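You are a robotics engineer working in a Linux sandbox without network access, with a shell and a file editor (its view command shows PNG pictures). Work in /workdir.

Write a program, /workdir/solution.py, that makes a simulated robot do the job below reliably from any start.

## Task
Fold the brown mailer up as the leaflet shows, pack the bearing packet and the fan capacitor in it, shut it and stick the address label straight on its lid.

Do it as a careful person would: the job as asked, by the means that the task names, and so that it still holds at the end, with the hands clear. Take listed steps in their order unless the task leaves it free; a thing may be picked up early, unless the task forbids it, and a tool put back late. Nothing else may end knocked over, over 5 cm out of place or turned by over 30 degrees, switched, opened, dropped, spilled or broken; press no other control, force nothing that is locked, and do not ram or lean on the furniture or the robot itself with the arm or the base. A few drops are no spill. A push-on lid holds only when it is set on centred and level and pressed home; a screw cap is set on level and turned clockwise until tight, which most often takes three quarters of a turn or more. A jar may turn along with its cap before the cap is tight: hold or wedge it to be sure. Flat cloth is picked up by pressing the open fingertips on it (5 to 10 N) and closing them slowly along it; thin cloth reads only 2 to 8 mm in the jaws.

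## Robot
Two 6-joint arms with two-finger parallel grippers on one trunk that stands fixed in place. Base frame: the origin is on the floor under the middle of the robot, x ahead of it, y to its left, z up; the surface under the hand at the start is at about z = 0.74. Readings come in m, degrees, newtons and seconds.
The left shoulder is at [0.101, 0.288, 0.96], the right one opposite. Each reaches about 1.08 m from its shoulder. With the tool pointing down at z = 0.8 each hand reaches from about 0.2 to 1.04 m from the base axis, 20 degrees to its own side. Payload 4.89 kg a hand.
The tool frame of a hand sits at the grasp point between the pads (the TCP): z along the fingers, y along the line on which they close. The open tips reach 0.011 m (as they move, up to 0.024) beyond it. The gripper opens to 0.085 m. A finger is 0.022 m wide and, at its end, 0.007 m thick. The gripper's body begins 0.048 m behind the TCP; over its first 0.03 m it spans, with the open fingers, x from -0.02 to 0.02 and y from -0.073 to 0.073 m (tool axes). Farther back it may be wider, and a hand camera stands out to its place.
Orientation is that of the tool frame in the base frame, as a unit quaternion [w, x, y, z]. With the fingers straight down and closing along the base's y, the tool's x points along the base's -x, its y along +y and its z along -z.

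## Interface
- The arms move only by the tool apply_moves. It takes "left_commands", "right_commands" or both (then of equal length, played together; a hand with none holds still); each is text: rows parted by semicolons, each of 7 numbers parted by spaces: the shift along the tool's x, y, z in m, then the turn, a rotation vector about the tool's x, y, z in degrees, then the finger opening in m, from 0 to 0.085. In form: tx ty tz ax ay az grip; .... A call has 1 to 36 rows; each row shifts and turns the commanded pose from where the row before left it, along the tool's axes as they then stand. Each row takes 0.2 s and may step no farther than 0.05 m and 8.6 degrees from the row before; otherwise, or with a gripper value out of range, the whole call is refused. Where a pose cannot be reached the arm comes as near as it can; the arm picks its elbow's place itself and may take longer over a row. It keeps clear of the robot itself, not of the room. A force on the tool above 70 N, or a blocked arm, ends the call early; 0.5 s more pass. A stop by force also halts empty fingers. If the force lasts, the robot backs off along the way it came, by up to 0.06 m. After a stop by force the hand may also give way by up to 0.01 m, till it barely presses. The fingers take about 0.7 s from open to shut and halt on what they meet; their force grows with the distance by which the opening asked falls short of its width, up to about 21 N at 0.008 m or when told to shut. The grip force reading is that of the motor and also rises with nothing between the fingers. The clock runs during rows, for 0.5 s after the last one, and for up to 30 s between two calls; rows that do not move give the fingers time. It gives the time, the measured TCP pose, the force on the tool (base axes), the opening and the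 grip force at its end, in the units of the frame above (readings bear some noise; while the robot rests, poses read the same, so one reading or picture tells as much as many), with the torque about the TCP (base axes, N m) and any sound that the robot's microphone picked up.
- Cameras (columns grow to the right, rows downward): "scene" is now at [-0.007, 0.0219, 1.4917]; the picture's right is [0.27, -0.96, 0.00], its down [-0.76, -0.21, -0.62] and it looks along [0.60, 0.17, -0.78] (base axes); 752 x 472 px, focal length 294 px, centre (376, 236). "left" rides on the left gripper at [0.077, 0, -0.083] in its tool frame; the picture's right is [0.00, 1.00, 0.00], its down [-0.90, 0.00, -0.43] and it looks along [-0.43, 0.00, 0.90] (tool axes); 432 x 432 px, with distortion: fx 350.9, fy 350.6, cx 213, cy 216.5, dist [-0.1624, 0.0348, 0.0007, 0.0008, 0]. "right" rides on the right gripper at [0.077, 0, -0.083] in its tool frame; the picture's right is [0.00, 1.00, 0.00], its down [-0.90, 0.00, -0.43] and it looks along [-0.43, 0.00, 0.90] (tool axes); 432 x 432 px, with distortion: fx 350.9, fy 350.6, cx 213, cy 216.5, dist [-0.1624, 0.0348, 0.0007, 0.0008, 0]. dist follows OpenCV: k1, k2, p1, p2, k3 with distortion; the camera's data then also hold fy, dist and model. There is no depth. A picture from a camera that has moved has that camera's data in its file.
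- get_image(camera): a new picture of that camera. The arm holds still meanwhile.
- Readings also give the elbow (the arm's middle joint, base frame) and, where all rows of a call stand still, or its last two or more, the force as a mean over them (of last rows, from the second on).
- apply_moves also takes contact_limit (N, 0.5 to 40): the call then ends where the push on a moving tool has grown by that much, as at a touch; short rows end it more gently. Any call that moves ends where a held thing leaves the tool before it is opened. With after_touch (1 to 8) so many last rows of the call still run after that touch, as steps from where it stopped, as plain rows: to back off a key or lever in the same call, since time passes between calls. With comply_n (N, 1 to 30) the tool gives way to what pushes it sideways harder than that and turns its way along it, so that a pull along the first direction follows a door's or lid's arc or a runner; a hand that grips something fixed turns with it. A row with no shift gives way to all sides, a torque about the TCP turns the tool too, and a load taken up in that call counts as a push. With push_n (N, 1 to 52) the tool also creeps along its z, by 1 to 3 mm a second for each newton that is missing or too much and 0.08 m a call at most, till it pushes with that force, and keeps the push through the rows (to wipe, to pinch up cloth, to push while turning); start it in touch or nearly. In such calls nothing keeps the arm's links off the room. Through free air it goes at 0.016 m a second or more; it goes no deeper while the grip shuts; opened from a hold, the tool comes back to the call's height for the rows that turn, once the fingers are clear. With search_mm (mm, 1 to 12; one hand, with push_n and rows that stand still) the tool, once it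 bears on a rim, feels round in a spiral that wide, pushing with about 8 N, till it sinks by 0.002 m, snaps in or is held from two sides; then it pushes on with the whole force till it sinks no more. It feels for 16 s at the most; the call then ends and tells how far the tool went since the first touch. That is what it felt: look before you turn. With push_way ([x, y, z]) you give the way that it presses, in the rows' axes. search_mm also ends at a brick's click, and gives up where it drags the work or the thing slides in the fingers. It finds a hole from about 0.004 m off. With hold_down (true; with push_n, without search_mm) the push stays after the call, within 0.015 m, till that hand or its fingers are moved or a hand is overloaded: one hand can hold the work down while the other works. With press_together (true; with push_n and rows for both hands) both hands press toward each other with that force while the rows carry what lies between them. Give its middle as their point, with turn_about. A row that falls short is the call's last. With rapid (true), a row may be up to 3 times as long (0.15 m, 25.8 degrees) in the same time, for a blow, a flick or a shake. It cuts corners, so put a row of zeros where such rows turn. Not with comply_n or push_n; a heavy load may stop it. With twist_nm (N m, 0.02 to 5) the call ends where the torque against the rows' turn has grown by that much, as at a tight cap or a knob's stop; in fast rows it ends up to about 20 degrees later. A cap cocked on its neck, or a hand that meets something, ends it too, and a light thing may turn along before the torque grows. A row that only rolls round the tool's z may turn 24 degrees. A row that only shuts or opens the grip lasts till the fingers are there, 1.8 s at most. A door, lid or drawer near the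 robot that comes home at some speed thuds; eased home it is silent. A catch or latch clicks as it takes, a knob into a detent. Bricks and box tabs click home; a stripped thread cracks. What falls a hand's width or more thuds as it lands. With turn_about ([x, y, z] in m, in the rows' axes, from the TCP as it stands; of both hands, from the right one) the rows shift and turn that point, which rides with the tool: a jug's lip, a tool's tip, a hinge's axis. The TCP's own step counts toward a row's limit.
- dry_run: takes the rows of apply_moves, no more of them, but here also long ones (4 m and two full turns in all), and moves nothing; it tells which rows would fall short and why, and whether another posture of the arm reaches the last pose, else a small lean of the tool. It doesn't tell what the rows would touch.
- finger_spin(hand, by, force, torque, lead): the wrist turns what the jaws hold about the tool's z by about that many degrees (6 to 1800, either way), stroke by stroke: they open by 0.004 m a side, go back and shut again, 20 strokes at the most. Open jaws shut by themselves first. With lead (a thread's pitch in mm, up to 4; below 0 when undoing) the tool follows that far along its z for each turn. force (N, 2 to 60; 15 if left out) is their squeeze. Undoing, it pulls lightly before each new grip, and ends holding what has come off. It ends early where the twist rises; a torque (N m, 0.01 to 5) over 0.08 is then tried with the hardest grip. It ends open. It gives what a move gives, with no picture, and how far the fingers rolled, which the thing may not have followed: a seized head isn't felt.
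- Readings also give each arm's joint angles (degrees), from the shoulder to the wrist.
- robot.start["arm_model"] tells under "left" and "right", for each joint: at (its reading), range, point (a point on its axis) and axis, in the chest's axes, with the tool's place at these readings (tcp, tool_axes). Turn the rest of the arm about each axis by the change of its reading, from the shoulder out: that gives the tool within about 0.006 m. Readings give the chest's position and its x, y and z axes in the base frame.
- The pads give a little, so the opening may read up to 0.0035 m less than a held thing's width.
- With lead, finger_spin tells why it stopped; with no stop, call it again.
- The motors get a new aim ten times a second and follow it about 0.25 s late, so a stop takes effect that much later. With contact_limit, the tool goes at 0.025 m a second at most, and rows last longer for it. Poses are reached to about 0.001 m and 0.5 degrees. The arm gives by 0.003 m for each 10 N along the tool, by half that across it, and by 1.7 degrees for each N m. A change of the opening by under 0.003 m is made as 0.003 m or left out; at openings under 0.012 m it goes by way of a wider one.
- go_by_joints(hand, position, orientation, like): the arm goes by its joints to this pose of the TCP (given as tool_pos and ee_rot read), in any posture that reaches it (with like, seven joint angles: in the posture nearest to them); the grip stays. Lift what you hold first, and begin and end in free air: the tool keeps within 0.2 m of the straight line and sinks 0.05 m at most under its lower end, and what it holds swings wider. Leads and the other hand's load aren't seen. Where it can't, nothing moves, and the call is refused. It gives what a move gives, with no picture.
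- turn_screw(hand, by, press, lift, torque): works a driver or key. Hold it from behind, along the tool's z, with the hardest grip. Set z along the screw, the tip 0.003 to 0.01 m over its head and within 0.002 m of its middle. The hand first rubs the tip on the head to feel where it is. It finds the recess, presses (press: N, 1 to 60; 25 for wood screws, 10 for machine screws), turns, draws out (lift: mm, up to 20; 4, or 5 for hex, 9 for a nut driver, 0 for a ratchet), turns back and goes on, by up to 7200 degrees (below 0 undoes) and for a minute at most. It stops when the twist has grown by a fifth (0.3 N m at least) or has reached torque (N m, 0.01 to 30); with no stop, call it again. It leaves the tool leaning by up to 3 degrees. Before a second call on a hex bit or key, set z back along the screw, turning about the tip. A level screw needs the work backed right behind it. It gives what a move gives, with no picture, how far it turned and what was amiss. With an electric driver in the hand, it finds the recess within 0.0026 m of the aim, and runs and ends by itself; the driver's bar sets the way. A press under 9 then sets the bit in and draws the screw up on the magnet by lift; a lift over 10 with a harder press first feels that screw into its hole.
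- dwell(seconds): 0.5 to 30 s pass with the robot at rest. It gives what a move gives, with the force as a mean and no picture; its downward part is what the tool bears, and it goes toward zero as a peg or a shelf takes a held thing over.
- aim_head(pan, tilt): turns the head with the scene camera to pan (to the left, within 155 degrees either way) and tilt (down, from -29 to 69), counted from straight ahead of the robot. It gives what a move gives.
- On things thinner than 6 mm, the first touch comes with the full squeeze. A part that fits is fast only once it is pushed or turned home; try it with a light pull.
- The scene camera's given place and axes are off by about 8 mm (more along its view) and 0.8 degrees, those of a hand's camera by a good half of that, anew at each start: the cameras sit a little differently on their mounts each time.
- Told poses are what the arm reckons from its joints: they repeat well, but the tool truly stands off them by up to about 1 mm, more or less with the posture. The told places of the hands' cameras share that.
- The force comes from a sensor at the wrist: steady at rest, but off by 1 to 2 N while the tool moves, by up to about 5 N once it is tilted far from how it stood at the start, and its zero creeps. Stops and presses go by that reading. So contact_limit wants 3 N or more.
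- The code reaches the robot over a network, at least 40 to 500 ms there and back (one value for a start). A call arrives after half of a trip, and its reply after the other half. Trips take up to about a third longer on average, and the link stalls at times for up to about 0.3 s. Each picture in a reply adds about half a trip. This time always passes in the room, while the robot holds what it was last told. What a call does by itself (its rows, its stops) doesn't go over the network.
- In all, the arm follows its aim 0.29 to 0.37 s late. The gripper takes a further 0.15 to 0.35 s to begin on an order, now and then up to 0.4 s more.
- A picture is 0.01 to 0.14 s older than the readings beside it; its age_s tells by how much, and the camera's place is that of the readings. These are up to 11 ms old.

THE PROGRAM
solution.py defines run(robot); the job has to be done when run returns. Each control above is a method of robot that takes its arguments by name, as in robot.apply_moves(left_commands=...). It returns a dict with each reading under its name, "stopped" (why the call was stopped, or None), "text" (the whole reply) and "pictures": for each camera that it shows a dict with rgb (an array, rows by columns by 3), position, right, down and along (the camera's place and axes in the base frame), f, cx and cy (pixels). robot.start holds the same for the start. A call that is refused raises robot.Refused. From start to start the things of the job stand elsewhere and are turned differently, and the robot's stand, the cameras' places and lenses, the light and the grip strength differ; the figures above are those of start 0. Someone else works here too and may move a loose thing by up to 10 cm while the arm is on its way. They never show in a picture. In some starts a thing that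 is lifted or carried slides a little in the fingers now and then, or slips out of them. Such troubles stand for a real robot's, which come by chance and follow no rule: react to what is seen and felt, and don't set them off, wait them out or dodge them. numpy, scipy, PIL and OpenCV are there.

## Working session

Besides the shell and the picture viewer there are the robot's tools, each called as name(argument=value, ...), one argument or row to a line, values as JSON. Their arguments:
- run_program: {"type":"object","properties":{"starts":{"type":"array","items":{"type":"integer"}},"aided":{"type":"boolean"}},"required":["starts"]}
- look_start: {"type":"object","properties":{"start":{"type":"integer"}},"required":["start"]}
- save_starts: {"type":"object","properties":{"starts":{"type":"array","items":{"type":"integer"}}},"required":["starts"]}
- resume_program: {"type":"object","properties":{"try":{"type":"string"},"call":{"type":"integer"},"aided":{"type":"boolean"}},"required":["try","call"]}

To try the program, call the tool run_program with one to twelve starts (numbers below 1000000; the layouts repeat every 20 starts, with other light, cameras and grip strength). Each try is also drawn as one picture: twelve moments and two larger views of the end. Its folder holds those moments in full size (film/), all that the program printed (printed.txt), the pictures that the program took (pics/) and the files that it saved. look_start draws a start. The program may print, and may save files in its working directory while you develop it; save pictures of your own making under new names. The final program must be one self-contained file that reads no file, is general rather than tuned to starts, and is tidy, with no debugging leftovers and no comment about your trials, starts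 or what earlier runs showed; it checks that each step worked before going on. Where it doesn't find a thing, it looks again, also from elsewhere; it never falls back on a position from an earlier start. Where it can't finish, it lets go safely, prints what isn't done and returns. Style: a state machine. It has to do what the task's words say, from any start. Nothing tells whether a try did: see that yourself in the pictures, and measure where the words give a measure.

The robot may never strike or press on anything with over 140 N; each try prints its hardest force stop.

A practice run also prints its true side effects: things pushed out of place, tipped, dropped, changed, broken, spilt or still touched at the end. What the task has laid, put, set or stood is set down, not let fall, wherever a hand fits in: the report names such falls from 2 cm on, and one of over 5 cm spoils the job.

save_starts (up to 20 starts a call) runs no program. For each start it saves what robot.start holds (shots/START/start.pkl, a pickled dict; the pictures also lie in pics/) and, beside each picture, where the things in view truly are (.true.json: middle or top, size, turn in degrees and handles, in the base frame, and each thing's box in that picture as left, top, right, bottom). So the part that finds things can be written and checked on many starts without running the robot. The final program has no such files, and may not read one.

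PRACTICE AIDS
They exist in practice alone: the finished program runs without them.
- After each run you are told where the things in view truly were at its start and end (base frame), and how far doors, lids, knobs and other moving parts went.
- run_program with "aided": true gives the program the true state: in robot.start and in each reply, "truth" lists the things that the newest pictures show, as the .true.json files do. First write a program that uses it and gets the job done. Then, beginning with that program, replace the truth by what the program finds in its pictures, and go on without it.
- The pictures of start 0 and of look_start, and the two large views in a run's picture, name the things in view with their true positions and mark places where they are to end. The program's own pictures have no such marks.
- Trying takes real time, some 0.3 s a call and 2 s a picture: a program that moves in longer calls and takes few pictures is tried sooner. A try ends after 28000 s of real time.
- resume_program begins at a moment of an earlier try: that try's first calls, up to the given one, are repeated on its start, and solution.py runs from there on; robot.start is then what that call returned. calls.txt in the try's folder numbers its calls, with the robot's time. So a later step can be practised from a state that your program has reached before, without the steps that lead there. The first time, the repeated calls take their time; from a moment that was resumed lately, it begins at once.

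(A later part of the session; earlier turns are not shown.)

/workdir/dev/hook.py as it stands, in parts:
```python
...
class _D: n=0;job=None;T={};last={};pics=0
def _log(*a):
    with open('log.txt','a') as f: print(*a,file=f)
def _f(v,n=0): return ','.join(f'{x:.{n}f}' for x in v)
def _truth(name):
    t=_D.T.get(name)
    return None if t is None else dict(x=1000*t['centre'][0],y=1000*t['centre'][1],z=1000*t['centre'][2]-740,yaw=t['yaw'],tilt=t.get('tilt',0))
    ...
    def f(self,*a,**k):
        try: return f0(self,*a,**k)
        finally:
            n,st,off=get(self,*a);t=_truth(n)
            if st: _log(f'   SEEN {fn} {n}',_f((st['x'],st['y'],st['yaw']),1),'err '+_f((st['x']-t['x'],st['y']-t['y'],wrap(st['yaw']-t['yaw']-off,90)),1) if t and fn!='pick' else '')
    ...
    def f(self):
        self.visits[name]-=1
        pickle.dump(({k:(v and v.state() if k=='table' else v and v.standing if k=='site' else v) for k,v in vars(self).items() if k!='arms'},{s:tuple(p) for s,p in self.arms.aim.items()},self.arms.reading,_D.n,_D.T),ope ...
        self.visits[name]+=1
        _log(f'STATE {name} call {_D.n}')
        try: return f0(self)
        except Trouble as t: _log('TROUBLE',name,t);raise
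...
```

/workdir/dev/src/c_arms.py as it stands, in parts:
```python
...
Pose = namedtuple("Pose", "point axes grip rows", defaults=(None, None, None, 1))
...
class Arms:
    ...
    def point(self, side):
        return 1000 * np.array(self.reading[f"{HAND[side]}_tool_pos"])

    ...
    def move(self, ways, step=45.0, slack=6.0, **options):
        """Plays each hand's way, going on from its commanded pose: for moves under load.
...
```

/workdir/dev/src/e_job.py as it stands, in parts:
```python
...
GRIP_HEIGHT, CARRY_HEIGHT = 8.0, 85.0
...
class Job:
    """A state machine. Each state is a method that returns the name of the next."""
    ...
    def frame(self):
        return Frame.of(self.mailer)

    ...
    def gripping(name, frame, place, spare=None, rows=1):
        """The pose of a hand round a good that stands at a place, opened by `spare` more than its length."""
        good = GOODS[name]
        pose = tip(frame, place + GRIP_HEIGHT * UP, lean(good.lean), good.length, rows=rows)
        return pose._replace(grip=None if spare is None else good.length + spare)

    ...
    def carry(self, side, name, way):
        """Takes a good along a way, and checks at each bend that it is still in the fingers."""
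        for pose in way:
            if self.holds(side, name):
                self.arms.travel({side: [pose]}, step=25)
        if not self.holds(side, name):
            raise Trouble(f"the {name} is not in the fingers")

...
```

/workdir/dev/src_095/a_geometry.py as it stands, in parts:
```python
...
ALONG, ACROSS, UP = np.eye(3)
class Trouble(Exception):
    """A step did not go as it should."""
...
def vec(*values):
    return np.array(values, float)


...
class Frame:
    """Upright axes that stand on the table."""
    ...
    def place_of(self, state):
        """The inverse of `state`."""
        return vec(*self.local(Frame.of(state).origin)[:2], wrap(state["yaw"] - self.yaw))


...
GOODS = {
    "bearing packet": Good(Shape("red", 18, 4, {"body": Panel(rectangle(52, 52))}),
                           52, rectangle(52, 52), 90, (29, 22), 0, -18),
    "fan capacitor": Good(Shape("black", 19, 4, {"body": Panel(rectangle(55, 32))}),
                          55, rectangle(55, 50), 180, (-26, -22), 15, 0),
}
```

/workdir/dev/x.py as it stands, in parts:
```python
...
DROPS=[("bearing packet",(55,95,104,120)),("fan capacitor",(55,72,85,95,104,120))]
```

```bash
cd /workdir; cat dev/src/b_vision.py; cat dev/drop.py; cat dev/x.py; cat dev/mk
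```

```text
# ---------------------------------------------------------------- vision

CARD_COLOUR = vec(145, 123, 87)
Colour = namedtuple("Colour", "contrast inside outside")
Outline = namedtuple("Outline", "owners points pixels normals")


class View:
    """One picture, freed of its distortion and its colour cast.

    `mount` holds the camera's shift and turn off its told place, and last the pixels by
    which its blur widens the card. `gain` holds a factor for each colour.
    """

    def __init__(self, picture, mount, gain):
        self.mount = mount
        self.origin = 1000 * np.array(picture["position"], float)
        self.axes = np.array([picture["right"], picture["down"], picture["along"]], float)
        self.focal = vec(picture["f"], picture.get("fy", picture["f"]))
        self.centre = vec(picture["cx"], picture["cy"])
        self.rgb = np.asarray(picture["rgb"] * gain, np.float32)
        if "dist" in picture:
            self.undistort(np.array(picture["dist"], float))
        self.size = np.array(self.rgb.shape[1::-1])

    def undistort(self, coefficients, border=30):
        def matrix():
            return np.array([[self.focal[0], 0, self.centre[0]], [0, self.focal[1], self.centre[1]], [0, 0, 1]])

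        before = matrix()
        self.centre = self.centre + border
        size = tuple(length + 2 * border for length in self.rgb.shape[1::-1])
        maps = cv2.initUndistortRectifyMap(before, coefficients, None, matrix(), size, cv2.CV_32FC1)
        self.rgb = cv2.remap(self.rgb, *maps, cv2.INTER_LINEAR)

    def project(self, points):
        seen = ((points - self.origin) @ self.axes.T - self.mount[:3]) @ rotation(self.mount[3:6])
        return self.centre + self.focal * seen[..., :2] / np.maximum(seen[..., 2:], 1)

    @staticmethod
    def sample(image, pixels):
        pixels = np.clip(pixels, -1e4, 1e4).astype(np.float32)
        return cv2.remap(image.astype(np.float32, copy=False), pixels[..., 0], pixels[..., 1], cv2.INTER_LINEAR)

    @cached_property
    def colours(self):
        """For each colour: a picture that steps down at a thing's edge, and what counts as in and out."""
        smooth = cv2.GaussianBlur(self.rgb, (0, 0), 0.8)
        red, green, blue = np.moveaxis(smooth + 8, -1, 0)
        warmth, blueness, redness = np.log(red / blue), np.log(blue / green), np.log(red / green)
        bluish = (warmth < -0.25) & (blueness > 0.07)
        if bluish.sum() < 500:
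            bluish = warmth <= np.percentile(warmth, 2)
        table_warmth, table_blueness, level = (np.median(part[bluish]) for part in (warmth, blueness, blue))
        brightness, whiteness = np.maximum(red, blue) / level, np.minimum(red, blue) / level
        brown = warmth - (table_warmth + 0.6) / 2
        cool = (brown < -0.12) & (brightness > 0.2)
        greenish = (redness < -0.05) & (brightness > 0.2)
        table = (brown < -0.25) & (blueness > table_blueness - 0.14) & (brightness > 0.25)
        card = (brown > 0.17) & (redness < 0.45) & (brightness > 0.25)
        ground = (warmth < -0.1) & (blueness > 0) & (brightness > 0.25) | (warmth > 0.33) & (redness < 0.5)
        white = (whiteness > 0.65) & (np.abs(warmth - 0.07) < 0.24)
        tint = (blue - green) / (level * (1 - np.exp(-table_blueness)))

        def printed(mask, around):
            """The colour of a thing whose print leaves gaps in it."""
            mask = cv2.morphologyEx(mask.astype(np.uint8), cv2.MORPH_CLOSE, np.ones((7, 7), np.uint8))
            return Colour(cv2.GaussianBlur(mask.astype(np.float32), (0, 0), 1), mask > 0, around & (mask == 0))

        return {
            "table": Colour(tint / 2, table & (tint > 0.55), ~card & (tint < 0.55)),
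            "ground": Colour(tint / 2, table & (warmth < table_warmth + 0.25), ~table),
            "card": Colour((red - np.exp(table_warmth) * blue) / level, card & ~greenish, cool | greenish),
            "red": printed((redness > 0.65) | (redness > 0.45) & (red - green > 0.3 * level), ground),
            "black": printed((brightness < 0.55) & (warmth > 0.8 * table_warmth) & (warmth < 0.2), ground),
            "white": Colour(whiteness, white, ~white & (cool | (brightness < 0.5)) & ~card),
            "white on card": printed(white, ground),
        }

    def silhouette(self, shape, state):
        mask = np.zeros(self.rgb.shape[:2], np.uint8)
        for corners, axes, shift in zip(shape.corners, *shape.places(state)):
            pixels = np.clip(self.project(corners @ axes.T + shift), -1e4, 1e4)
            cv2.fillConvexPoly(mask, cv2.convexHull(np.round(16 * pixels).astype(np.int32)), 1, shift=4)
        return mask

    def outline(self, shape, state, margin=2.5):
        """The points of the shape that lie on its outline in this picture, with their outward normals."""
        mask = self.silhouette(shape, state)

        def pixels_of(points):
            return self.project(shape.place(state, shape.owners, points))

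        middle = pixels_of(shape.points)
        heading = pixels_of(shape.points + shape.headings) - middle
        normals = heading[:, ::-1] * (1, -1) / (np.linalg.norm(heading, axis=1, keepdims=True) + 1e-9)
        half = UP * shape.thickness / 2
        upward = np.where(np.sum((pixels_of(shape.points + half) - middle) * normals, axis=1) > 0, 1, -1)
        parts = []
        for sign in (1, -1):
            points = shape.points + sign * upward[:, None] * half
            pixels = pixels_of(points)
            across = pixels[:, None] + vec(-1, margin, 2 * margin)[:, None] * sign * normals[:, None]
            covered = self.sample(mask, across)
            keep = (covered[:, 0] > 0.5) & (covered[:, 1:].max(axis=1) < 0.5)
            keep &= np.all((pixels > 6) & (pixels < self.size - 6), axis=1)
            keep &= self.sample(self.rgb[..., 2], across).min(axis=1) > 0
            parts.append((shape.owners[keep], points[keep], pixels[keep], sign * normals[keep]))
        return Outline(*(np.concatenate(column) for column in zip(*parts)))

    def edges(self, colour, pixels, normals, reach):
        """How far out along each normal the colour ends; nan where it does not."""
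        if not len(pixels):
            return np.zeros(0)
        offsets = np.arange(-reach - 2.5, reach + 2.6, 0.5)
        across = pixels[:, None] + offsets[:, None] * normals[:, None]
        contrast, inside, outside = (self.sample(image, across) for image in self.colours[colour])
        step = contrast[:, 3:-7] - contrast[:, 7:-3]
        offsets = offsets[5:-5]
        before, peak, after = step[:, :-2], step[:, 1:-1], step[:, 2:]
        valid = (inside[:, 1:-11] > 0.4) & (outside[:, 11:-1] > 0.4)
        valid &= (peak >= before) & (peak > after) & (peak > 0.05)
        score = valid * peak / (1 + (2 * offsets[1:-1] / reach) ** 2)
        best = np.arange(len(score)), score.argmax(axis=1)
        bend = np.minimum(before[best] - 2 * peak[best] + after[best], -1e-6)
        found = offsets[1:-1][best[1]] + 0.25 * (before[best] - after[best]) / bend
        return np.where(valid[best], found, np.nan)


def search(shape, views, state, shifts, turns, blur):
    """The best match of the shape's outline among the given shifts and turns of a state."""
    scores = np.zeros((len(turns), len(shifts)))
    moves = np.column_stack([shifts, np.zeros(len(shifts))])[:, None]
    for view, (index, turn) in itertools.product(views, enumerate(turns)):
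        turned = {**state, "yaw": state["yaw"] + turn}
        outline = view.outline(shape, turned)
        if not len(outline.pixels):
            continue
        pick = slice(None, None, len(outline.pixels) // 100 + 1)
        points = shape.place(turned, outline.owners[pick], outline.points[pick])
        outward = outline.normals[pick] @ view.axes[:2]
        rays = points - view.origin
        if shape.thickness < blur and np.ptp(points[:, 2]) < blur:
            outward = outward - rays * outward[:, 2:] / rays[:, 2:]
        outward *= blur / np.linalg.norm(outward, axis=1, keepdims=True)
        _, inside, outside = view.colours[shape.colour]
        inner, outer = (view.project(points + sign * outward + moves) for sign in (-1, 1))
        scores[index] += np.mean(view.sample(inside, inner) * view.sample(outside, outer), axis=1)
    turn, shift = np.unravel_index(scores.argmax(), scores.shape)
    return {**state, "x": state["x"] + shifts[shift][0], "y": state["y"] + shifts[shift][1],
            "yaw": wrap(state["yaw"] + turns[turn])}


def spot(shape, views, table):
    """The state of the patch on the table that is most like a small shape, or None if there is none."""
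    cell = 4.0
    u, v = np.meshgrid(np.arange(-40, 620, cell), np.arange(-800, 800, cell), indexing="ij")
    points = table.point(np.stack([u, v, np.full_like(u, shape.thickness / 2)], axis=-1))
    corner = np.abs(shape.corners[0][0, :2])
    radii = cell * np.hypot(*np.mgrid[-25:26, -25:26])
    core = radii <= corner.min()
    ring = np.abs(radii - np.linalg.norm(corner) - 16) < 7
    scores = []
    for view in views:
        inside, outside = (cv2.filter2D(view.sample(image, view.project(points)), -1, kernel / kernel.sum())
                           for image, kernel in zip(view.colours[shape.colour][1:], (core, ring)))
        scores.append(inside * outside ** 4 * (u > 0))
    scores = np.array(scores)
    if scores.max() < 0.12:
        return None
    best = np.unravel_index(scores.argmax(), scores.shape)
    state = table.state(u[best[1:]], v[best[1:]])
    return search(shape, [views[best[0]]], state, grid(12, 12, 3), np.arange(0, 180, 10), 5)


def patch(shape, view, frame):
    """The largest patch of a shape's colour that lies wholly in or beside the box, or None if there is none.

    It is told as its state, and whether it is as large as the shape looks from above when it lies flat.
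    """
    low, high, cell = vec(-82, -215), vec(68, 215), 1.5
    u, v = np.meshgrid(*(np.arange(*span, cell) for span in zip(low, high)))
    points = frame.point(np.stack([u, v, np.full_like(u, CARD + shape.thickness)], axis=-1))
    mask = np.uint8(view.sample(view.colours[shape.colour].inside, view.project(points)) > 0.5)
    for operation, width in ((cv2.MORPH_OPEN, 3), (cv2.MORPH_CLOSE, 7), (cv2.MORPH_OPEN, 7)):
        mask = cv2.morphologyEx(mask, operation, np.ones((width, width), np.uint8))
    contours = [contour for contour in cv2.findContours(mask, cv2.RETR_EXTERNAL, cv2.CHAIN_APPROX_SIMPLE)[0]
                if np.all((contour > 0) & (contour < vec(*mask.shape[::-1]) - 1))]
    if not contours:
        return None
    middle, size, yaw = cv2.minAreaRect(max(contours, key=cv2.contourArea))
    seen, least = cell * np.sort(size), 0.75 * np.sort(np.ptp(shape.corners[0], axis=0))
    if np.any(seen < least[:2]):
        return None
    return frame.state(*low + cell * vec(*middle), yaw + 90 * (size[0] < size[1])), np.all(seen > least[1:])


def grid(half_x, half_y, step):
    return np.array(list(itertools.product(np.arange(-half_x, half_x + 1, step),
                                           np.arange(-half_y, half_y + 1, step))), float)


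def fit(shape, views, state, spreads, reaches=(10, 6, 4, 3, 3), mounts=()):
    """Lays the shape's outline on the edges in the views, and returns the state that does so.

    `spreads` tells which values of the state are free and how far they may be off.
    `mounts` lists cameras' mounts, each with such spreads; they are corrected in place.
    """
    state = dict(state)
    slots = [(state, name, spread) for name, spread in spreads.items()]
    slots += [(mount, index, spread) for mount, errors in mounts for index, spread in enumerate(errors)]
    for name in spreads:
        state.setdefault(name, 0.0)
    prior = np.array([holder[key] for holder, key, _ in slots], float)
    scale = np.array([spread for _, _, spread in slots], float)
    for reach in reaches:
        matches = []
        for view in views:
            outline = view.outline(shape, state)
            found = view.edges(shape.colour, outline.pixels, outline.normals, reach)
            keep = ~np.isnan(found)
            matches.append((view, Outline(*(column[keep] for column in outline)), found[keep]))

        def misses():
            return np.concatenate([
                np.sum((view.project(shape.place(state, outline.owners, outline.points)) - outline.pixels)
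                       * outline.normals, axis=1) + view.mount[6] * (shape is MAILER) - found
                for view, outline, found in matches])

        miss = misses()
        slopes = np.zeros((len(miss), len(slots)))
        for column, (holder, key, _) in enumerate(slots):
            holder[key] += 0.01
            slopes[:, column] = (misses() - miss) / 0.01
            holder[key] -= 0.01
        strayed = np.array([holder[key] for holder, key, _ in slots]) - prior
        change = np.zeros(len(slots))
        for width in (reach / 2, reach / 3, reach / 4, reach / 4):
            weighted = slopes.T / (1 + ((miss + slopes @ change) / width) ** 2) ** 2 / 4
            change = -np.linalg.solve(weighted @ slopes + np.diag(scale ** -2), weighted @ miss + strayed / scale ** 2)
        for (holder, key, _), amount in zip(slots, change):
            holder[key] += amount
    return state


def agreement(shape, views, state, tolerance=1.5):
    """The share of the shape's outline that lies on edges in the views."""
    hits = []
    for view in views:
        outline = view.outline(shape, state)
        hits.extend(np.abs(view.edges(shape.colour, outline.pixels, outline.normals, 3)) < tolerance)
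    return sum(hits) / max(len(hits), 20)


def coverage(shape, views, state):
    """How many more pixels within the shape's outline have its colour than have not."""
    return sum(np.sum(2 * view.colours[shape.colour].inside[view.silhouette(shape, state) > 0] - 1) for view in views)


def colour_gain(views, blank):
    """The factors that give the flat blank its true colour in these views."""
    pixels = np.vstack([view.rgb[(view.silhouette(MAILER, blank) > 0) & view.colours["card"].inside] for view in views])
    return CARD_COLOUR / np.median(pixels, axis=0) if len(pixels) > 200 else np.ones(3)
def _where(j,name):
    t=_truth(name);m=_truth('brown mailer');f=Frame(m['x'],m['y'],m['yaw']+90)
    return vec(*f.place_of(t),t['z'],t['tilt'])
_fa0=Job.find_at_box
def _fa(j,name):
    r=_fa0(j,name);_log('DROP    true',_f(_where(j,name)),'seen',r and (_f(j.frame.place_of(r[0])),bool(r[1])));return r
Job.find_at_box=_fa
def experiment(j):
    j.stand_aside();home={k:j.mailer[k] for k in('x','y','yaw')}
    for name,vs in DROPS:
        for v in (*vs,None):
            if not(name in j.goods and j.is_in_box(j.goods[name])):
                j.stand_aside();j.find_good(name);j.look_closely(LEFT,name)
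            inb=j.is_in_box(j.goods[name]);j.pick(LEFT,name)
            j.carry(LEFT,name,[Pose(j.arms.point(LEFT)+60*UP)])
            if abs(j.mailer['y']-home['y'])>30: j.carry_box([RIGHT],home);j.stand_aside([RIGHT])
            if v is None: j.stow(LEFT,name);j.packed.add(name);break
            if not inb: j.carry(LEFT,name,[j.gripping(name,j.frame,vec(-30,max(abs(v),170),CARRY_HEIGHT))])
            if v>0:
                j.carry(LEFT,name,[j.gripping(name,j.frame,vec(-30,v,CARRY_HEIGHT),rows=3)])
                j.arms.move({LEFT:[Pose(grip=75.0,rows=4)]})
            else:
                j.carry(LEFT,name,[j.gripping(name,j.frame,vec(-30,-v+150,CARRY_HEIGHT),rows=3)])
                j.arms.move({LEFT:[j.gripping(name,j.frame,vec(-30,-v+50,CARRY_HEIGHT)),j.gripping(name,j.frame,vec(-30,-v-90,CARRY_HEIGHT),20)]},step=25)
            j.arms.rise([LEFT],60);_log('DROP',name,v)
            j.astray,j.chances=name,7;st='retrieve'
            while st=='retrieve':
                try: st=j.retrieve()
                except Trouble as t: _log('DROP    trouble',str(t)[:70]);j.let_go();j.find_mailer(j.view_mailer())
            if not j.is_in_box(j.goods[name]) or True: pass
def _where(j,name):
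    t=_truth(name);m=_truth('brown mailer');f=Frame(m['x'],m['y'],m['yaw']+90)
    return vec(*f.place_of(t),t['z'],t['tilt'])
_fa0=Job.find_at_box
def _fa(j,name):
    r=_fa0(j,name);_log('DROP    true',_f(_where(j,name)),'seen',r and (_f(j.frame.place_of(r[0])),bool(r[1])));return r
Job.find_at_box=_fa
def experiment(j):
    j.stand_aside();home={k:j.mailer[k] for k in('x','y','yaw')}
    for name,vs in DROPS:
        for v in (*vs,None):
            if not(name in j.goods and j.is_in_box(j.goods[name])):
                j.stand_aside();j.find_good(name);j.look_closely(LEFT,name)
            inb=j.is_in_box(j.goods[name]);j.pick(LEFT,name)
            j.carry(LEFT,name,[Pose(j.arms.point(LEFT)+60*UP)])
            if abs(j.mailer['y']-home['y'])>30: j.carry_box([RIGHT],home);j.stand_aside([RIGHT])
            if v is None: j.stow(LEFT,name);j.packed.add(name);break
            if not inb: j.carry(LEFT,name,[j.gripping(name,j.frame,vec(-30,max(abs(v),170),CARRY_HEIGHT))])
            if v>0:
                j.carry(LEFT,name,[j.gripping(name,j.frame,vec(-30,v,CARRY_HEIGHT),rows=3)])
                j.arms.move({LEFT:[Pose(grip=75.0,rows=4)]})
            else:
                j.carry(LEFT,name,[j.gripping(name,j.frame,vec(-30,-v+150,CARRY_HEIGHT),rows=3)])
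                j.arms.move({LEFT:[j.gripping(name,j.frame,vec(-30,-v+50,CARRY_HEIGHT)),j.gripping(name,j.frame,vec(-30,-v-90,CARRY_HEIGHT),20)]},step=25)
            j.arms.rise([LEFT],60);_log('DROP',name,v)
            j.astray,j.chances=name,7;st='retrieve'
            while st=='retrieve':
                try: st=j.retrieve()
                except Trouble as t: _log('DROP    trouble',str(t)[:70]);j.let_go();j.find_mailer(j.view_mailer())
            if not j.is_in_box(j.goods[name]) or True: pass
DROPS=[("bearing packet",(55,95,104,120)),("fan capacitor",(55,72,85,95,104,120))]
#!/bin/bash
# mk [clean|resume-state-file [experiment.py]]: builds solution.py
cd /workdir; cat dev/src/*.py > solution.py
if [ "$1" != clean ]; then cat dev/hook.py >> solution.py; [ -n "$1" ] && echo "_RESUME='$(realpath $1)'" >> solution.py; [ -n "$2" ] && cat $2 >> solution.py; fi
python3 -m pyflakes solution.py 2>/dev/null | head; python3 -c "exec(open('/workdir/solution.py').read())"
```

```bash
cd /workdir; cat dev/src/c_arms.py; cat dev/hook.py; diff dev/src_095/e_job.py dev/src/e_job.py; grep -n "GOODS = " -A8 dev/src/a_geometry.py
```

```text
# ---------------------------------------------------------------- the arms

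Pose = namedtuple("Pose", "point axes grip rows", defaults=(None, None, None, 1))
DOWN = np.diag([-1.0, 1.0, -1.0])
OPEN = 85.0
PAD_HALF_WIDTH, PAD = 11.0, 6.5
CAMERA, CAMERA_TILT = vec(77, 0, -83), 25.5
EASY_YAW = 35.0


def lean(along=0.0, across=0.0, yaw=0.0):
    """A hand that points down, turned by yaw, with its wrist tipped toward +u and +v."""
    return rotation((-across, along, 0)) @ rotation(UP * yaw) @ DOWN


def lean_out(side, along=0.0, outward=0.0, yaw=0.0):
    """The same for the left side, and its mirror image for the right."""
    return lean(along, side * outward, side * yaw)


def lean_of(side, axes):
    """The three angles of `lean`, with the yaw counted the way the wrist can turn."""
    up = -axes[:, 2]
    tilt = up[:2] * np.degrees(np.arccos(np.clip(up[2], -1, 1))) / (np.linalg.norm(up[:2]) + 1e-12)
    twist = rotation((tilt[1], -tilt[0], 0)) @ axes @ DOWN
    yaw = np.degrees(np.arctan2(twist[1, 0], twist[0, 0]))
    return vec(*tilt, wrap(yaw + side * EASY_YAW) - side * EASY_YAW)


def finger_length(grip):
    """How far the fingertips stand beyond the tool's point."""
    return np.sqrt(57.5 ** 2 - (grip / 2 - 5.5) ** 2) - 33


def tip_radius(axes, normal):
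    """How far the shut fingertips reach out along a normal."""
    return PAD_HALF_WIDTH * abs(normal @ axes[:, 0]) + PAD * abs(normal @ axes[:, 1])


def tip(frame, place, axes, grip=0.0, at=(0, 0, 0), rows=1):
    """The pose that brings the point between the fingertips, plus `at` in the tool's axes, to a place."""
    return Pose(frame.point(place - axes @ (UP * finger_length(grip) + at)), frame.axes @ axes, grip, rows)


def gaze(frame, target, distance, yaw, tilt, grip=OPEN):
    """The pose in which the hand's camera looks at a place, toward yaw and tilted off the vertical."""
    turn = rotation(UP * yaw)
    axes = turn @ lean(CAMERA_TILT - tilt)
    camera = target - distance * turn @ vec(sin(tilt), 0, -cos(tilt))
    return Pose(frame.point(camera - axes @ CAMERA), frame.axes @ axes, grip)


class Arms:
    """Turns poses into rows, and keeps the newest readings and the commanded poses."""

    ROWS_A_CALL = 36

    def __init__(self, robot):
        self.robot = robot
        self.reading = robot.start
        self.aim = {side: self.pose(side) for side in SIDES}
        self.heard = ""
        self.kept_shut = set()

    def pose(self, side):
        w, x, y, z = self.reading[f"{HAND[side]}_ee_rot"]
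        return Pose(self.point(side), Rotation.from_quat([x, y, z, w]).as_matrix(), min(self.width(side), OPEN))

    def point(self, side):
        return 1000 * np.array(self.reading[f"{HAND[side]}_tool_pos"])

    def force(self, side):
        return np.array(self.reading[f"{HAND[side]}_contact_force"])

    def width(self, side):
        return 1000 * self.reading[f"{HAND[side]}_grip_width"]

    def call(self, control, **arguments):
        try:
            reply = getattr(self.robot, control)(**arguments)
        except self.robot.Refused as refusal:
            raise Trouble(f"the robot refused a call: {refusal}") from refusal
        self.reading = {**self.reading, **reply}
        self.heard += reply.get("heard") or ""
        return reply

    def wait(self, seconds):
        self.call("dwell", seconds=seconds)

    def resume_from_reading(self, side):
        self.aim[side] = self.pose(side)._replace(grip=self.aim[side].grip)

    def steps(self, side, way, step):
        """Cuts a way into poses that are one row apart. What a pose leaves out stays as it was."""
        poses, last = [], self.aim[side]
        for pose in way:
            pose = Pose(*(old if new is None else new for old, new in zip(last, pose)))
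            if side in self.kept_shut:
                pose = pose._replace(grip=0.0)
            start, end = lean_of(side, last.axes), lean_of(side, pose.axes)
            turn = np.linalg.norm(end[:2] - start[:2]) + abs(end[2] - start[2])
            count = int(np.ceil(max(pose.rows, np.linalg.norm(pose.point - last.point) / step, turn / 8.4)))
            for share in np.arange(1, count + 1) / count:
                poses.append(Pose(last.point + share * (pose.point - last.point),
                                  lean(*(start + share * (end - start))), pose.grip))
            last = pose
        return poses

    def rows(self, side, poses):
        rows = []
        for last, pose in zip([self.aim[side]] + poses, poses):
            values = (*(pose.point - last.point) @ last.axes / 1000,
                      *rotation_vector(last.axes.T @ pose.axes), pose.grip / 1000)
            rows.append(" ".join(f"{value:.5f}" for value in values))
        return ";".join(rows)

    def move(self, ways, step=45.0, slack=6.0, **options):
        """Plays each hand's way, going on from its commanded pose: for moves under load.

        The robot halts when something slides out of the fingers, as card does in the course
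        of folding, and at a row that is out of reach. Unless the hand is then more than
        `slack` short of that row, the way is taken up again.
        """
        plans = {side: self.steps(side, way, step) for side, way in ways.items()}
        while any(plans.values()):
            leads = {side: self.steps(side, plan[:1], step + 1)[:-1] for side, plan in plans.items()}
            batch = {side: leads[side] + plans[side] or [self.aim[side]] for side in plans}
            count = min(max(map(len, batch.values())), self.ROWS_A_CALL)
            batch = {side: (poses + poses[-1:] * count)[:count] for side, poses in batch.items()}
            commands = {f"{HAND[side]}_commands": self.rows(side, poses) for side, poses in batch.items()}
            reply = self.call("apply_moves", **commands, **options)
            stopped, short = reply["stopped"] or "", "".join(re.findall(".*hand out of reach.*", reply["text"]))
            row = re.search(r"row (\d+)", stopped + short)
            count = int(np.clip(int(row.group(1)), 1, count)) if row else count
            last = {side: poses[count - 1] for side, poses in batch.items()}
            for side in batch:
                self.aim[side] = last[side]
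                fell_short = f"{HAND[side]} hand out" in short
                plans[side] = plans[side][max(count - len(leads[side]) - bool(stopped), int(fell_short)):]
                if stopped or fell_short:
                    self.resume_from_reading(side)
            if stopped and "left the tool" not in stopped:
                raise Trouble(stopped)
            if short:
                self.check_places(last, slack)

    def check_places(self, poses, slack):
        for side, pose in poses.items():
            if np.linalg.norm(self.point(side) - pose.point) > slack:
                raise Trouble(f"the {HAND[side]} hand did not reach its place")

    def can_follow(self, side, way):
        """Tells whether a way is in the arm's reach, without moving."""
        self.resume_from_reading(side)
        reply = self.call("dry_run", **{f"{HAND[side]}_commands": self.rows(side, way)})
        return "would fall short" not in reply["text"]

    def touch(self, side, pose, force=4.0):
        """Creeps toward a pose. Tells whether something stopped the hand on the way."""
        self.resume_from_reading(side)
        step = max(1.0, np.linalg.norm(pose.point - self.point(side)) / self.ROWS_A_CALL)
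        poses = self.steps(side, [pose], step)[:self.ROWS_A_CALL]
        reply = self.call("apply_moves", **{f"{HAND[side]}_commands": self.rows(side, poses)}, contact_limit=force)
        self.aim[side] = poses[-1]
        self.resume_from_reading(side)
        return bool(reply["stopped"])

    def travel(self, ways, step=45.0, slack=6.0):
        """Plays ways that begin and end free of load, and checks that the hands got there."""
        for side in ways:
            self.resume_from_reading(side)
        self.move(ways, step, slack)
        self.check_places({side: self.aim[side] for side in ways}, slack)

    def rise(self, sides, height):
        """Lifts hands straight up out of a touch."""
        for side in sides:
            self.resume_from_reading(side)
        self.move({side: [Pose(self.point(side) + UP * min(20, height), rows=2), Pose(self.point(side) + UP * height)]
                   for side in sides}, slack=30)

    def bear_down(self, side, force, way=()):
        """Presses down from a touch and along a way, and keeps pressing while the other hand works."""
        down = [float(part) for part in -UP @ self.aim[side].axes]
        self.move({side: [Pose(rows=5), *way]}, step=4, push_n=force, push_way=down, hold_down=True)


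# ================================================================ DEV HOOK
import pickle, sys, os, traceback
_SH={'front wall':'F','back wall':'B','lid':'lid','tuck flap':'tuck','left outer wall':'Lo','left wall top':'Lt','left inner wall':'Li','right outer wall':'Ro','right wall top':'Rt','right inner wall':'Ri','left front ear':'eLF','right front ear':'eRF','left back ear':'eLB','right back ear':'eRB','left lid wing':'wL','right lid wing':'wR'}
_KEY={'F':'front','B':'back','lid':'lid','tuck':'tuck'}
for _s,_n in((1,'L'),(-1,'R')): _KEY.update({_n+'o':('outer',_s),_n+'t':('top',_s),_n+'i':('inner',_s),'e'+_n+'F':('front ear',_s),'e'+_n+'B':('back ear',_s),'w'+_n:('wing',_s)})
class _D: n=0;job=None;T={};last={};pics=0
def _log(*a):
    with open('log.txt','a') as f: print(*a,file=f)
def _f(v,n=0): return ','.join(f'{x:.{n}f}' for x in v)
def _truth(name):
    t=_D.T.get(name)
    return None if t is None else dict(x=1000*t['centre'][0],y=1000*t['centre'][1],z=1000*t['centre'][2]-740,yaw=t['yaw'],tilt=t.get('tilt',0))
def _tang(): return {_SH[k[13:]]:t['now'] for k,t in _D.T.items() if k[13:] in _SH and 'now' in t}
_call0=Arms.call
def _call(self,control,**a):
    r=_call0(self,control,**a);_D.n+=1
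    for t in r.get('truth') or []: _D.T[t['name']]=t
    st=[f for f in traceback.extract_stack()[:-1] if f.name not in('call','move','travel','wait','look','rise','bear_down','go_over','touch','descend','carry','confirm_mailer','<listcomp>','_call')]
    o=f"#{_D.n} [{self.reading['clock']:.0f}] {st[-1].name}:{st[-1].lineno}"
    if control=='dry_run': _log(o,'dry',r['text'][:80]);return r
    if control=='get_image':
        c=a['camera'];p=r['pictures'][c];_D.pics+=1
        pickle.dump((c,p,dict(_D.T),_D.job.mounts[c].copy(),st[-1].name),open(f'p{_D.n:04d}.pkl','wb'));cv2.imwrite(f'p{_D.n:04d}.png',p['rgb'][:,:,::-1])
        _log(o,'pic',c);return r
    fr=Frame.of(_D.job.mailer) if _D.job.mailer else BASE
    for s in SIDES:
        F=self.force(s)@fr.axes
        if HAND[s]+'_commands' in a or np.linalg.norm(F)>5:
            P=self.pose(s);o+=f" {HAND[s][0]}:{_f(fr.local(P.point+P.axes[:,2]*finger_length(max(P.grip,0))),1)} F={_f(F)}"+(f" w={P.grip:.1f}" if P.grip>0.3 else '')
    if r['stopped']: o+=' STOP '+r['stopped'][:70]
    if r.get('heard'): o+=' HEARD '+r['heard']
    if 'out of reach' in r['text'] or 'short' in r['text']: o+=' SHORT '+' '.join(l for l in r['text'].split('\n') if 'out of reach' in l or 'short' in l)[:160]
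    ch=[]
    for k,v in _tang().items():
        if abs(v-_D.last.get(k,0))>1.5: ch.append(f'{k}={v:.0f}');_D.last[k]=v
    for n in('brown mailer','bearing packet','fan capacitor','label feeder','address label'):
        t=_truth(n)
        if t:
            v=vec(t['x'],t['y'],t['z'],t['yaw'],t['tilt'])
            if n not in _D.last or np.abs(v-_D.last[n]).max()>1.5: ch.append(f"{n.split()[-1]}@{_f(v)}");_D.last[n]=v
    _log(o+(' | '+' '.join(ch) if ch else ''))
    with open('texts.txt','a') as f: print(o,'\n',r['text'],file=f)
    return r
Arms.call=_call
_init0=Job.__init__
def _init(self,robot):
    _init0(self,robot);_D.job=self
    for t in robot.start.get('truth') or []: _D.T[t['name']]=t
Job.__init__=_init

def _err(st):
    t=_truth('brown mailer');A=_tang()
    if t is None or not st: return ''
    return 'err '+_f((st['x']-t['x'],st['y']-t['y'],wrap(st['yaw']-t['yaw']-90)),1)+' '+' '.join(f"{k}={st.get(_KEY[k],0):.0f}/{A[k]:.0f}" for k in _KEY if k in A and abs(st.get(_KEY[k],0)-A[k])>2.5)
_fm0=Job.find_mailer
def _fm(self,views):
    try: _fm0(self,views)
    finally: _log(f'   SEEN agree={agreement(MAILER,views,self.mailer):.2f} depth={self.depth:.1f} y={self.mailer["y"]:.0f} yaw={self.mailer["yaw"]:.1f}',_err(self.mailer) or ' '.join(f"{k}={self.mailer[v]:.0f}" for k,v in _KEY.items() if v in self.mailer))
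Job.find_mailer=_fm
def _seen(fn,get):
    f0=getattr(Job,fn)
    def f(self,*a,**k):
        try: return f0(self,*a,**k)
        finally:
            n,st,off=get(self,*a);t=_truth(n)
            if st: _log(f'   SEEN {fn} {n}',_f((st['x'],st['y'],st['yaw']),1),'err '+_f((st['x']-t['x'],st['y']-t['y'],wrap(st['yaw']-t['yaw']-off,90)),1) if t and fn!='pick' else '')
    setattr(Job,fn,f)
_seen('find_label',lambda j:('address label',j.label,90))
_seen('look_closely',lambda j,s,n:(n,j.goods.get(n),0))
_seen('pick',lambda j,s,n:(n,j.goods.get(n),0))
_h0=Job.look_at_held_label
def _h(self,s,t):
    r=_h0(self,s,t);_log('   SEEN held label',r);return r
Job.look_at_held_label=_h
_k0=Job.find_stuck_label
def _k(self):
    r=_k0(self);t=_truth('address label');m=_truth('brown mailer')
    _log('   SEEN stuck label',_f(self.frame.place_of(r),1),'true '+_f(Frame(m['x'],m['y'],m['yaw']+90).place_of({**t,'yaw':t['yaw']+90}),1) if t else '');return r
Job.find_stuck_label=_k
_RESUME=None
def _wrapstate(name):
    f0=getattr(Job,name)
    def f(self):
        self.visits[name]-=1
        pickle.dump(({k:(v and v.state() if k=='table' else v and v.standing if k=='site' else v) for k,v in vars(self).items() if k!='arms'},{s:tuple(p) for s,p in self.arms.aim.items()},self.arms.reading,_D.n,_D.T),open(f'state_{_D.n:04d}_{name}.pk','wb'))
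        self.visits[name]+=1
        _log(f'STATE {name} call {_D.n}')
        try: return f0(self)
        except Trouble as t: _log('TROUBLE',name,t);raise
    setattr(Job,name,f)
for _n in('survey','inspect','bring_to_edge','fold_back_wall','fold_front_wall','fold_ears','fold_side_wall','square_up','retrieve','move_box','pack','fold_wings','shut_lid','peel_label','lay_label','press_label'):
    if hasattr(Job,_n): _wrapstate(_n)
def _site(j,standing):
    if standing is None: return None
    s=Site.__new__(Site);s.frame,s.goods,s.standing=j.table,{},standing;return s
def run(robot):
    if _RESUME:
        d,aim,rd,_D.n,T=pickle.load(open(_RESUME,'rb'))
        robot.start={**rd,**robot.start}
        j=Job(robot);vars(j).update(d);j.table=d['table'] and Frame.of(d['table']);j.site=_site(j,d.get('site'));j.arms.aim={s:Pose(*p) for s,p in aim.items()};_D.T={**T,**_D.T}
    else: j=Job(robot)
    if 'experiment' in globals():
        for s in SIDES: j.arms.aim[s]=j.arms.pose(s)
        _D.n=globals().get('CALL',_D.n)
        return experiment(j)
    j.run();_log('END',j.state,dict(j.visits),'troubles',dict(j.troubles),'calls',_D.n,'pics',_D.pics)
41c41
<         self.fallen = set()
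---
>         self.astray, self.chances = None, 0
594,595c594
<         """Carries the open box by its side walls: first back from the edge, and once packed to its station."""
<         arms = self.arms
---
>         """Moves the open box: first back from the edge, and once packed to its station."""
597c596
<             goal = self.table.state(BOX_DEPTH, self.table.place_of(self.mailer)[1])
---
>             self.carry_box(SIDES, self.table.state(BOX_DEPTH, self.table.place_of(self.mailer)[1]))
599c598,604
<             goal = plan_station(self.site, self.label, self.nearest_hand(self.label))
---
>             self.carry_box(SIDES, plan_station(self.site, self.label, self.nearest_hand(self.label)))
>             self.stationed = True
>         return "inspect"
> 
>     def carry_box(self, sides, goal):
>         """Carries the open box by its side walls."""
>         arms = self.arms
604c609
<         self.go_over({side: on_wall(self.mailer, side, 90, 34) for side in SIDES}, slack=6)
---
>         self.go_over({side: on_wall(self.mailer, side, 90, 34) for side in sides}, slack=6)
606,608c611,613
<         self.descend({side: on_wall(self.mailer, side, 36, 34) for side in SIDES})
<         arms.move({side: [on_wall(self.mailer, side, 36, 9, 5)._replace(grip=0.0)] for side in SIDES})
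<         if not all(6 < arms.width(side) < 13 for side in SIDES):
---
>         self.descend({side: on_wall(self.mailer, side, 36, 34) for side in sides})
>         arms.move({side: [on_wall(self.mailer, side, 36, 9, 5)._replace(grip=0.0)] for side in sides})
>         if not all(6 < arms.width(side) < 13 for side in sides):
612,613c617,618
<         arms.move({side: [on_wall(state, side, z, 9, 2)._replace(grip=0.0) for state, z in states] for side in SIDES})
<         arms.move({side: [Pose(grip=34.0, rows=4)] for side in SIDES})
---
>         arms.move({side: [on_wall(state, side, z, 9, 2)._replace(grip=0.0) for state, z in states] for side in sides})
>         arms.move({side: [Pose(grip=34.0, rows=4)] for side in sides})
615,617c620
<         self.stationed = len(self.packed) == len(GOODS)
<         arms.rise(SIDES, 80)
<         return "inspect"
---
>         arms.rise(sides, 80)
620a624,625
>         if self.astray:
>             return "retrieve"
623,624d627
<         if self.packed & self.fallen:
<             return "rearrange"
627a631
>         self.astray, self.chances = name, 7
644,650c648,656
<     def rearrange(self):
<         """Takes up a good that has slipped into the box, if the fingers fit round it, and sets it on its berth."""
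<         name = min(self.packed & self.fallen)
<         self.fallen.remove(name)
<         _, v, yaw = self.frame.place_of(self.grip_frame(LEFT, name).state())
<         if abs(v) > 30 or abs(yaw) > 25:
<             print(f"The {name} has slipped into the box and stays where it fell.")
---
>     def retrieve(self):
>         """Sees to a good that has slipped out at the box, till the fingers fit round it and can set it down."""
>         name, frame = self.astray, self.frame
>         self.chances -= 1
>         found = self.find_at_box(name)
>         if not found or self.chances < 0:
>             if found:
>                 print(f"The {name} has slipped out of the fingers and lies where it fell.")
>             self.astray = None
652,655c658,691
<         self.packed.remove(name)
<         self.pick(LEFT, name)
<         self.set_down(LEFT, name, self.frame, vec(*GOODS[name].berth, CARD), GOODS[name].shove)
<         return "pack"
---
>         self.goods[name], flat = found
>         u, v, _ = frame.place_of(self.goods[name])
>         side, berth = LEFT if v > 0 else RIGHT, vec(*GOODS[name].berth, CARD)
>         if not flat:
>             self.draw(vec(u, v), vec(u, v + side * (50 if abs(v) > HALF_WIDTH else -50)))
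>         elif abs(v) > HALF_WIDTH:
>             self.stand_aside([side])
>             self.carry_box([-side], frame.state(0, v - side * 220))
>         elif abs(v) > 30 or u < berth[0] - 45:
>             self.draw(vec(u, v), vec(min(berth[0], 0), 0))
>         else:
>             self.packed.discard(name)
>             self.pick(LEFT, name)
>             self.set_down(LEFT, name, frame, berth, GOODS[name].shove)
>         return "retrieve" if self.astray else "pack"
> 
>     def find_at_box(self, name):
>         """The patch of a good that lies in or beside the box, seen at last from straight above."""
>         self.stand_aside([RIGHT])
>         across = 70 * self.nearest_hand(self.goods[name])
>         for _ in range(2):
>             self.go_over({LEFT: gaze(self.frame, vec(30, across, 20), 335, 0, 10)})
>             found = patch(GOODS[name].shape, *self.look("left"), self.frame)
>             across = self.frame.place_of(found[0])[1] if found else -across
>         return found
> 
>     def draw(self, start, goal):
>         """Presses the fingertips on what lies at a place and draws it along. What stands on edge topples."""
>         arms, frame = self.arms, self.frame
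>         axes = lean(np.clip(-start[0] / 4, -8, 8), 0, -90)
>         self.go_over({LEFT: tip(frame, vec(*start, BOX_TOP + 30), axes)}, slack=6)
>         if arms.touch(LEFT, tip(frame, vec(*start, 12), axes)):
>             arms.bear_down(LEFT, 5, [Pose(arms.point(LEFT) + frame.axes @ (*goal - start, 0))])
>         arms.rise([LEFT], 90)
691c727,728
<         return Frame(state["x"], state["y"], wrap(state["yaw"] + 90 + side * 20, GOODS[name].period) - side * 20)
---
>         easy = 0 if self.is_in_box(state) else -side * 20
>         return Frame(state["x"], state["y"], easy + wrap(state["yaw"] + 90 - easy, GOODS[name].period))
729d765
<             self.fallen.add(name)
755c791
<             self.fallen.discard(name)
---
>             self.astray = None
190:GOODS = {
191-    "bearing packet": Good(Shape("red", 18, 4, {"body": Panel(rectangle(52, 52))}),
192-                           52, rectangle(52, 52), 90, (29, 22), 0, -18),
193-    "fan capacitor": Good(Shape("black", 19, 4, {"body": Panel(rectangle(55, 32))}),
194-                          55, rectangle(55, 50), 180, (-26, -22), 15, 0),
195-}
```

```bash
cd /workdir; dev/l 'DROP' 099 | cut -c1-200 | head -80
```

```text
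== 099_start68
DROP bearing packet 55
DROP    true -30,55,-5,12,0 seen ('-30,54,90', True)
DROP    true -18,31,-4,12,0 seen ('-10,28,176', True)
DROP    trouble stopped in row 6 (left hand): the force on the tool changed by as much
DROP    true -18,31,-4,12,0 seen ('-17,31,175', True)
DROP    true -4,9,-6,12,0 seen ('-3,8,85', True)
DROP bearing packet 95
DROP    true -32,94,1,76,7 seen ('-30,93,90', True)
DROP    true -20,58,-2,29,90 seen ('-15,57,-180', False)
DROP    true -22,22,-2,12,180 seen ('-15,21,90', True)
DROP bearing packet 104
DROP    true -29,147,0,9,0 seen ('-29,143,3', True)
DROP    true -26,221,2,9,0 seen None
DROP bearing packet 120
DROP    true -19,169,-9,9,180 seen ('-19,167,171', True)
DROP    true -16,221,-10,9,180 seen None
DROP fan capacitor 55
DROP    true -24,53,-97,12,0 seen ('-31,57,86', True)
DROP    true -18,-1,-97,12,0 seen ('-24,-0,86', True)
DROP fan capacitor 72
DROP    true -34,16,84,12,180 seen ('-33,16,90', True)
DROP fan capacitor 85
DROP    true -24,46,-79,12,0 seen ('-22,45,105', True)
DROP    true -28,4,-79,12,0 seen ('-26,3,102', True)
DROP fan capacitor 95
DROP    true -26,187,89,9,180 seen None
```

```bash
cd /workdir; python3 - <<'E'
p='dev/src/e_job.py';s=open(p).read()
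s=s.replace("elif abs(v) > 30 or u < berth[0] - 45:","elif abs(v) > 26 or u < berth[0] - 45:")
open(p,'w').write(s)
E
cat > dev/drop.py <<'E'
def _where(j,name):
    t=_truth(name);m=_truth('brown mailer');f=Frame(m['x'],m['y'],m['yaw']+90)
    return vec(*f.place_of(t),t['z'],t['tilt'])
_fa0=Job.find_at_box
def _fa(j,name):
    r=_fa0(j,name);_log('DROP    true',_f(_where(j,name)),'seen',r and (_f(j.frame.place_of(r[0])),bool(r[1])));return r
Job.find_at_box=_fa
_st0=Job.stow
def _stow(j,side,name):
    if not DROPS[name]: 
        _st0(j,side,name);_log('DROP stowed',name,_f(_where(j,name)));return
    v=DROPS[name].pop(0);u=-30
    if isinstance(v,tuple): u,v=v
    j.carry(side,name,[Pose(j.arms.point(side)+60*UP)])
    j.carry(side,name,[j.gripping(name,j.frame,vec(-30,max(abs(v),270),CARRY_HEIGHT))])
    if v>0:
        j.carry(side,name,[j.gripping(name,j.frame,vec(u,v,CARRY_HEIGHT),rows=3)])
        j.arms.move({side:[Pose(grip=75.0,rows=4)]})
    else:
        j.carry(side,name,[j.gripping(name,j.frame,vec(u,-v+150,CARRY_HEIGHT),rows=3)])
        j.arms.move({side:[j.gripping(name,j.frame,vec(u,-v+50,CARRY_HEIGHT)),j.gripping(name,j.frame,vec(u,-v-90,CARRY_HEIGHT),20)]},step=25)
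    _log('DROP',name,u,v);j.troubles['pack']=0;j.visits['pack']=2;j.visits['retrieve']=0
    j.arms.aim[side]=j.arms.aim[side]._replace(grip=75.0)
    raise Trouble('dropped')
Job.stow=_stow
_mb0=Job.move_box
def _mb(j):
    if len(j.packed)==2:
        for n in GOODS: _log('DROP end',n,_f(_where(j,n)))
        return 'done'
    return _mb0(j)
Job.move_box=_mb
E
(cat dev/drop.py; echo 'DROPS={"bearing packet":[112,-110,-90],"fan capacitor":[104,120,-120,-95]}') > dev/x.py
ls runs/088_start68/state_02*; dev/mk runs/088_start68/state_0229_*.pk dev/x.py
```

```text
runs/088_start68/state_0216_move_box.pk
runs/088_start68/state_0225_inspect.pk
runs/088_start68/state_0229_pack.pk
runs/088_start68/state_0252_pack.pk
runs/088_start68/state_0278_pack.pk
runs/088_start68/state_0281_inspect.pk
runs/088_start68/state_0285_move_box.pk
runs/088_start68/state_0294_inspect.pk
runs/088_start68/state_0298_fold_wings.pk
```

resume_program(
  try="088_start68",
  call=229,
  aided=true,
)

```text
start 68: the program ran to its end; ended at 1450 s after 464 calls; force stops 0; side effects: none; picture: runs/100_start68/film.png
truly, at the start (base frame, m): brown mailer middle [0.635, 0.062, 0.741], turned -103.0 degrees; bearing packet middle [0.93, 0.15, 0.749], turned -27.0 degrees; brown mailer inside top [0.638, 0.062, 0.743], turned -103.0 degrees; fan capacitor middle [0.868, 0.31, 0.749], turned -43.0 degrees; address label middle [0.825, -0.233, 0.81], turned -87.0 degrees; brown mailer right inner wall middle [0.59, -0.132, 0.741], turned to 0.0 degrees (shut 90.0, open 0.0); brown mailer right wall top middle [0.598, -0.098, 0.741], turned to 0.0 degrees (shut 90.0, open 0.0); brown mailer right outer wall middle [0.606, -0.064, 0.741], turned to 0.0 degrees (shut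 90.0, open 0.0); brown mailer right front ear middle [0.518, -0.036, 0.741], turned to -0.0 degrees (shut 90.0, open 0.0); brown mailer right back ear middle [0.697, -0.077, 0.741], turned to 0.0 degrees (shut 90.0, open 0.0); brown mailer left inner wall middle [0.679, 0.257, 0.741], turned to 0.0 degrees (shut 90.0, open 0.0); brown mailer front wall middle [0.544, 0.083, 0.741], turned to 0.0 degrees (shut 90.0, open 0.0); brown mailer left wall top middle [0.671, 0.223, 0.741], turned to 0.0 degrees (shut 90.0, open 0.0); brown mailer right lid wing middle [0.791, -0.086, 0.741], turned to 0.0 degrees (shut 90.0, open 0.0); brown mailer left outer wall middle [0.664, 0.189, 0.741], turned to 0.0 degrees (shut 90.0, open 0.0); brown mailer back wall middle [0.725, 0.042, 0.741], turned to -0.0 degrees (shut 90.0, open 0.0)
truly, at the end (base frame, m): brown mailer middle [0.592, -0.393, 0.741], turned -89.0 degrees; bearing packet middle [0.62, -0.371, 0.752], turned 2.0 degrees; brown mailer inside top [0.596, -0.393, 0.743], turned -89.0 degrees; fan capacitor middle [0.566, -0.171, 0.749], turned -89.0 degrees; address label middle [0.825, -0.233, 0.81], turned -87.0 degrees; brown mailer tuck flap middle [0.654, -0.392, 0.952], turned to -0.0 degrees (shut 90.0, open 0.0); brown mailer right lid wing middle [0.656, -0.502, 0.865], turned to 0.0 degrees (shut 90.0, open 0.0); brown mailer right wall top middle [0.594, -0.488, 0.805], turned to 85.2 degrees (shut 90.0, open 0.0); brown mailer lid middle [0.654, -0.392, 0.864], turned to 0.6 degrees (shut 90.0, open 0.0); brown mailer right front ear middle [0.559, -0.489, 0.772], turned to 89.5 degrees (shut 90.0, open 0.0); brown mailer right inner wall middle [0.594, -0.484, 0.774], turned to 94.1 degrees (shut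 90.0, open 0.0); brown mailer right outer wall middle [0.594, -0.491, 0.773], turned to 89.6 degrees (shut 90.0, open 0.0); brown mailer front wall middle [0.53, -0.394, 0.773], turned to 89.5 degrees (shut 90.0, open 0.0); brown mailer right back ear middle [0.628, -0.487, 0.772], turned to 89.5 degrees (shut 90.0, open 0.0); brown mailer left lid wing middle [0.649, -0.282, 0.865], turned to 7.6 degrees (shut 90.0, open 0.0); brown mailer left wall top middle [0.59, -0.298, 0.805], turned to 81.7 degrees (shut 90.0, open 0.0)
truly, parts that move: brown mailer right inner wall turns from 90 (shut) to 0 (open) degrees: 0 at the start, 0 to 98 on the way, 94.1 at the end; brown mailer right wall top turns from 90 (shut) to 0 (open) degrees: 0 at the start, 0 to 85.3 on the way, 85.2 at the end; brown mailer right outer wall turns from 90 (shut) to 0 (open) degrees: 0 at the start, 0 to 89.8 on the way, 89.6 at the end; brown mailer right front ear turns from 90 (shut) to 0 (open) degrees: -0 at the start, -0 to 89.6 on the way, 89.5 at the end; brown mailer right back ear turns from 90 (shut) to 0 (open) degrees: 0 at the start, 0 to 89.5 on the way, 89.5 at the end; brown mailer left inner wall turns from 90 (shut) to 0 (open) degrees: 0 at the start, 0 to 98 on the way, 97.6 at the end; brown mailer front wall turns from 90 (shut) to 0 (open) degrees: 0 at the start, 0 to 89.5 on the way, 89.5 at the end; brown mailer left wall top turns from 90 (shut) to 0 (open) degrees: 0 at the start, 0 to 81.7 on the way, 81.7 at the end
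pack: dropped
pack: dropped
pack: dropped
pack: dropped
pack: dropped
pack: dropped
pack: dropped
retrieve: the left hand did not reach its place
retrieve: the left hand did not reach its place
retrieve: the left hand did not reach its place
retrieve: the left hand did not reach its place
retrieve: the left hand did not reach its place
Gave up at 'retrieve'. Not done: packing the fan capacitor, shutting, labelling.
```

```bash
cd /workdir; dev/l 'DROP|TROUBLE' 100 | cut -c1-200 | head -80
```

```text
== 100_start68
DROP bearing packet -30 112
TROUBLE pack dropped
DROP    true -35,172,4,9,180 seen ('-36,171,93', True)
DROP    true -34,222,4,9,180 seen None
DROP bearing packet -30 -110
TROUBLE pack dropped
DROP    true -28,151,0,9,180 seen ('-29,149,-180', True)
DROP    true -33,222,1,9,180 seen None
DROP bearing packet -30 -90
TROUBLE pack dropped
DROP    true -34,119,1,26,90 seen ('-34,117,180', False)
DROP    true -35,154,1,9,0 seen ('-33,153,90', True)
DROP    true -36,222,1,9,0 seen None
DROP stowed bearing packet 28,22,1,12,0
DROP fan capacitor -30 104
TROUBLE pack dropped
DROP    true -29,168,90,9,180 seen ('-26,166,90', True)
DROP    true -29,221,90,9,180 seen None
DROP fan capacitor -30 120
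TROUBLE pack dropped
DROP    true -28,171,-89,9,0 seen ('-26,172,90', True)
DROP    true -25,221,-90,9,0 seen None
DROP fan capacitor -30 -120
TROUBLE pack dropped
DROP    true -25,156,-93,9,0 seen ('-26,155,90', True)
DROP    true -25,223,-93,9,0 seen None
DROP fan capacitor -30 -95
TROUBLE pack dropped
DROP    true -23,132,-90,9,0 seen ('-18,131,90', True)
TROUBLE retrieve the left hand did not reach its place
TROUBLE retrieve the left hand did not reach its place
TROUBLE retrieve the left hand did not reach its place
TROUBLE retrieve the left hand did not reach its place
TROUBLE retrieve the left hand did not reach its place
```

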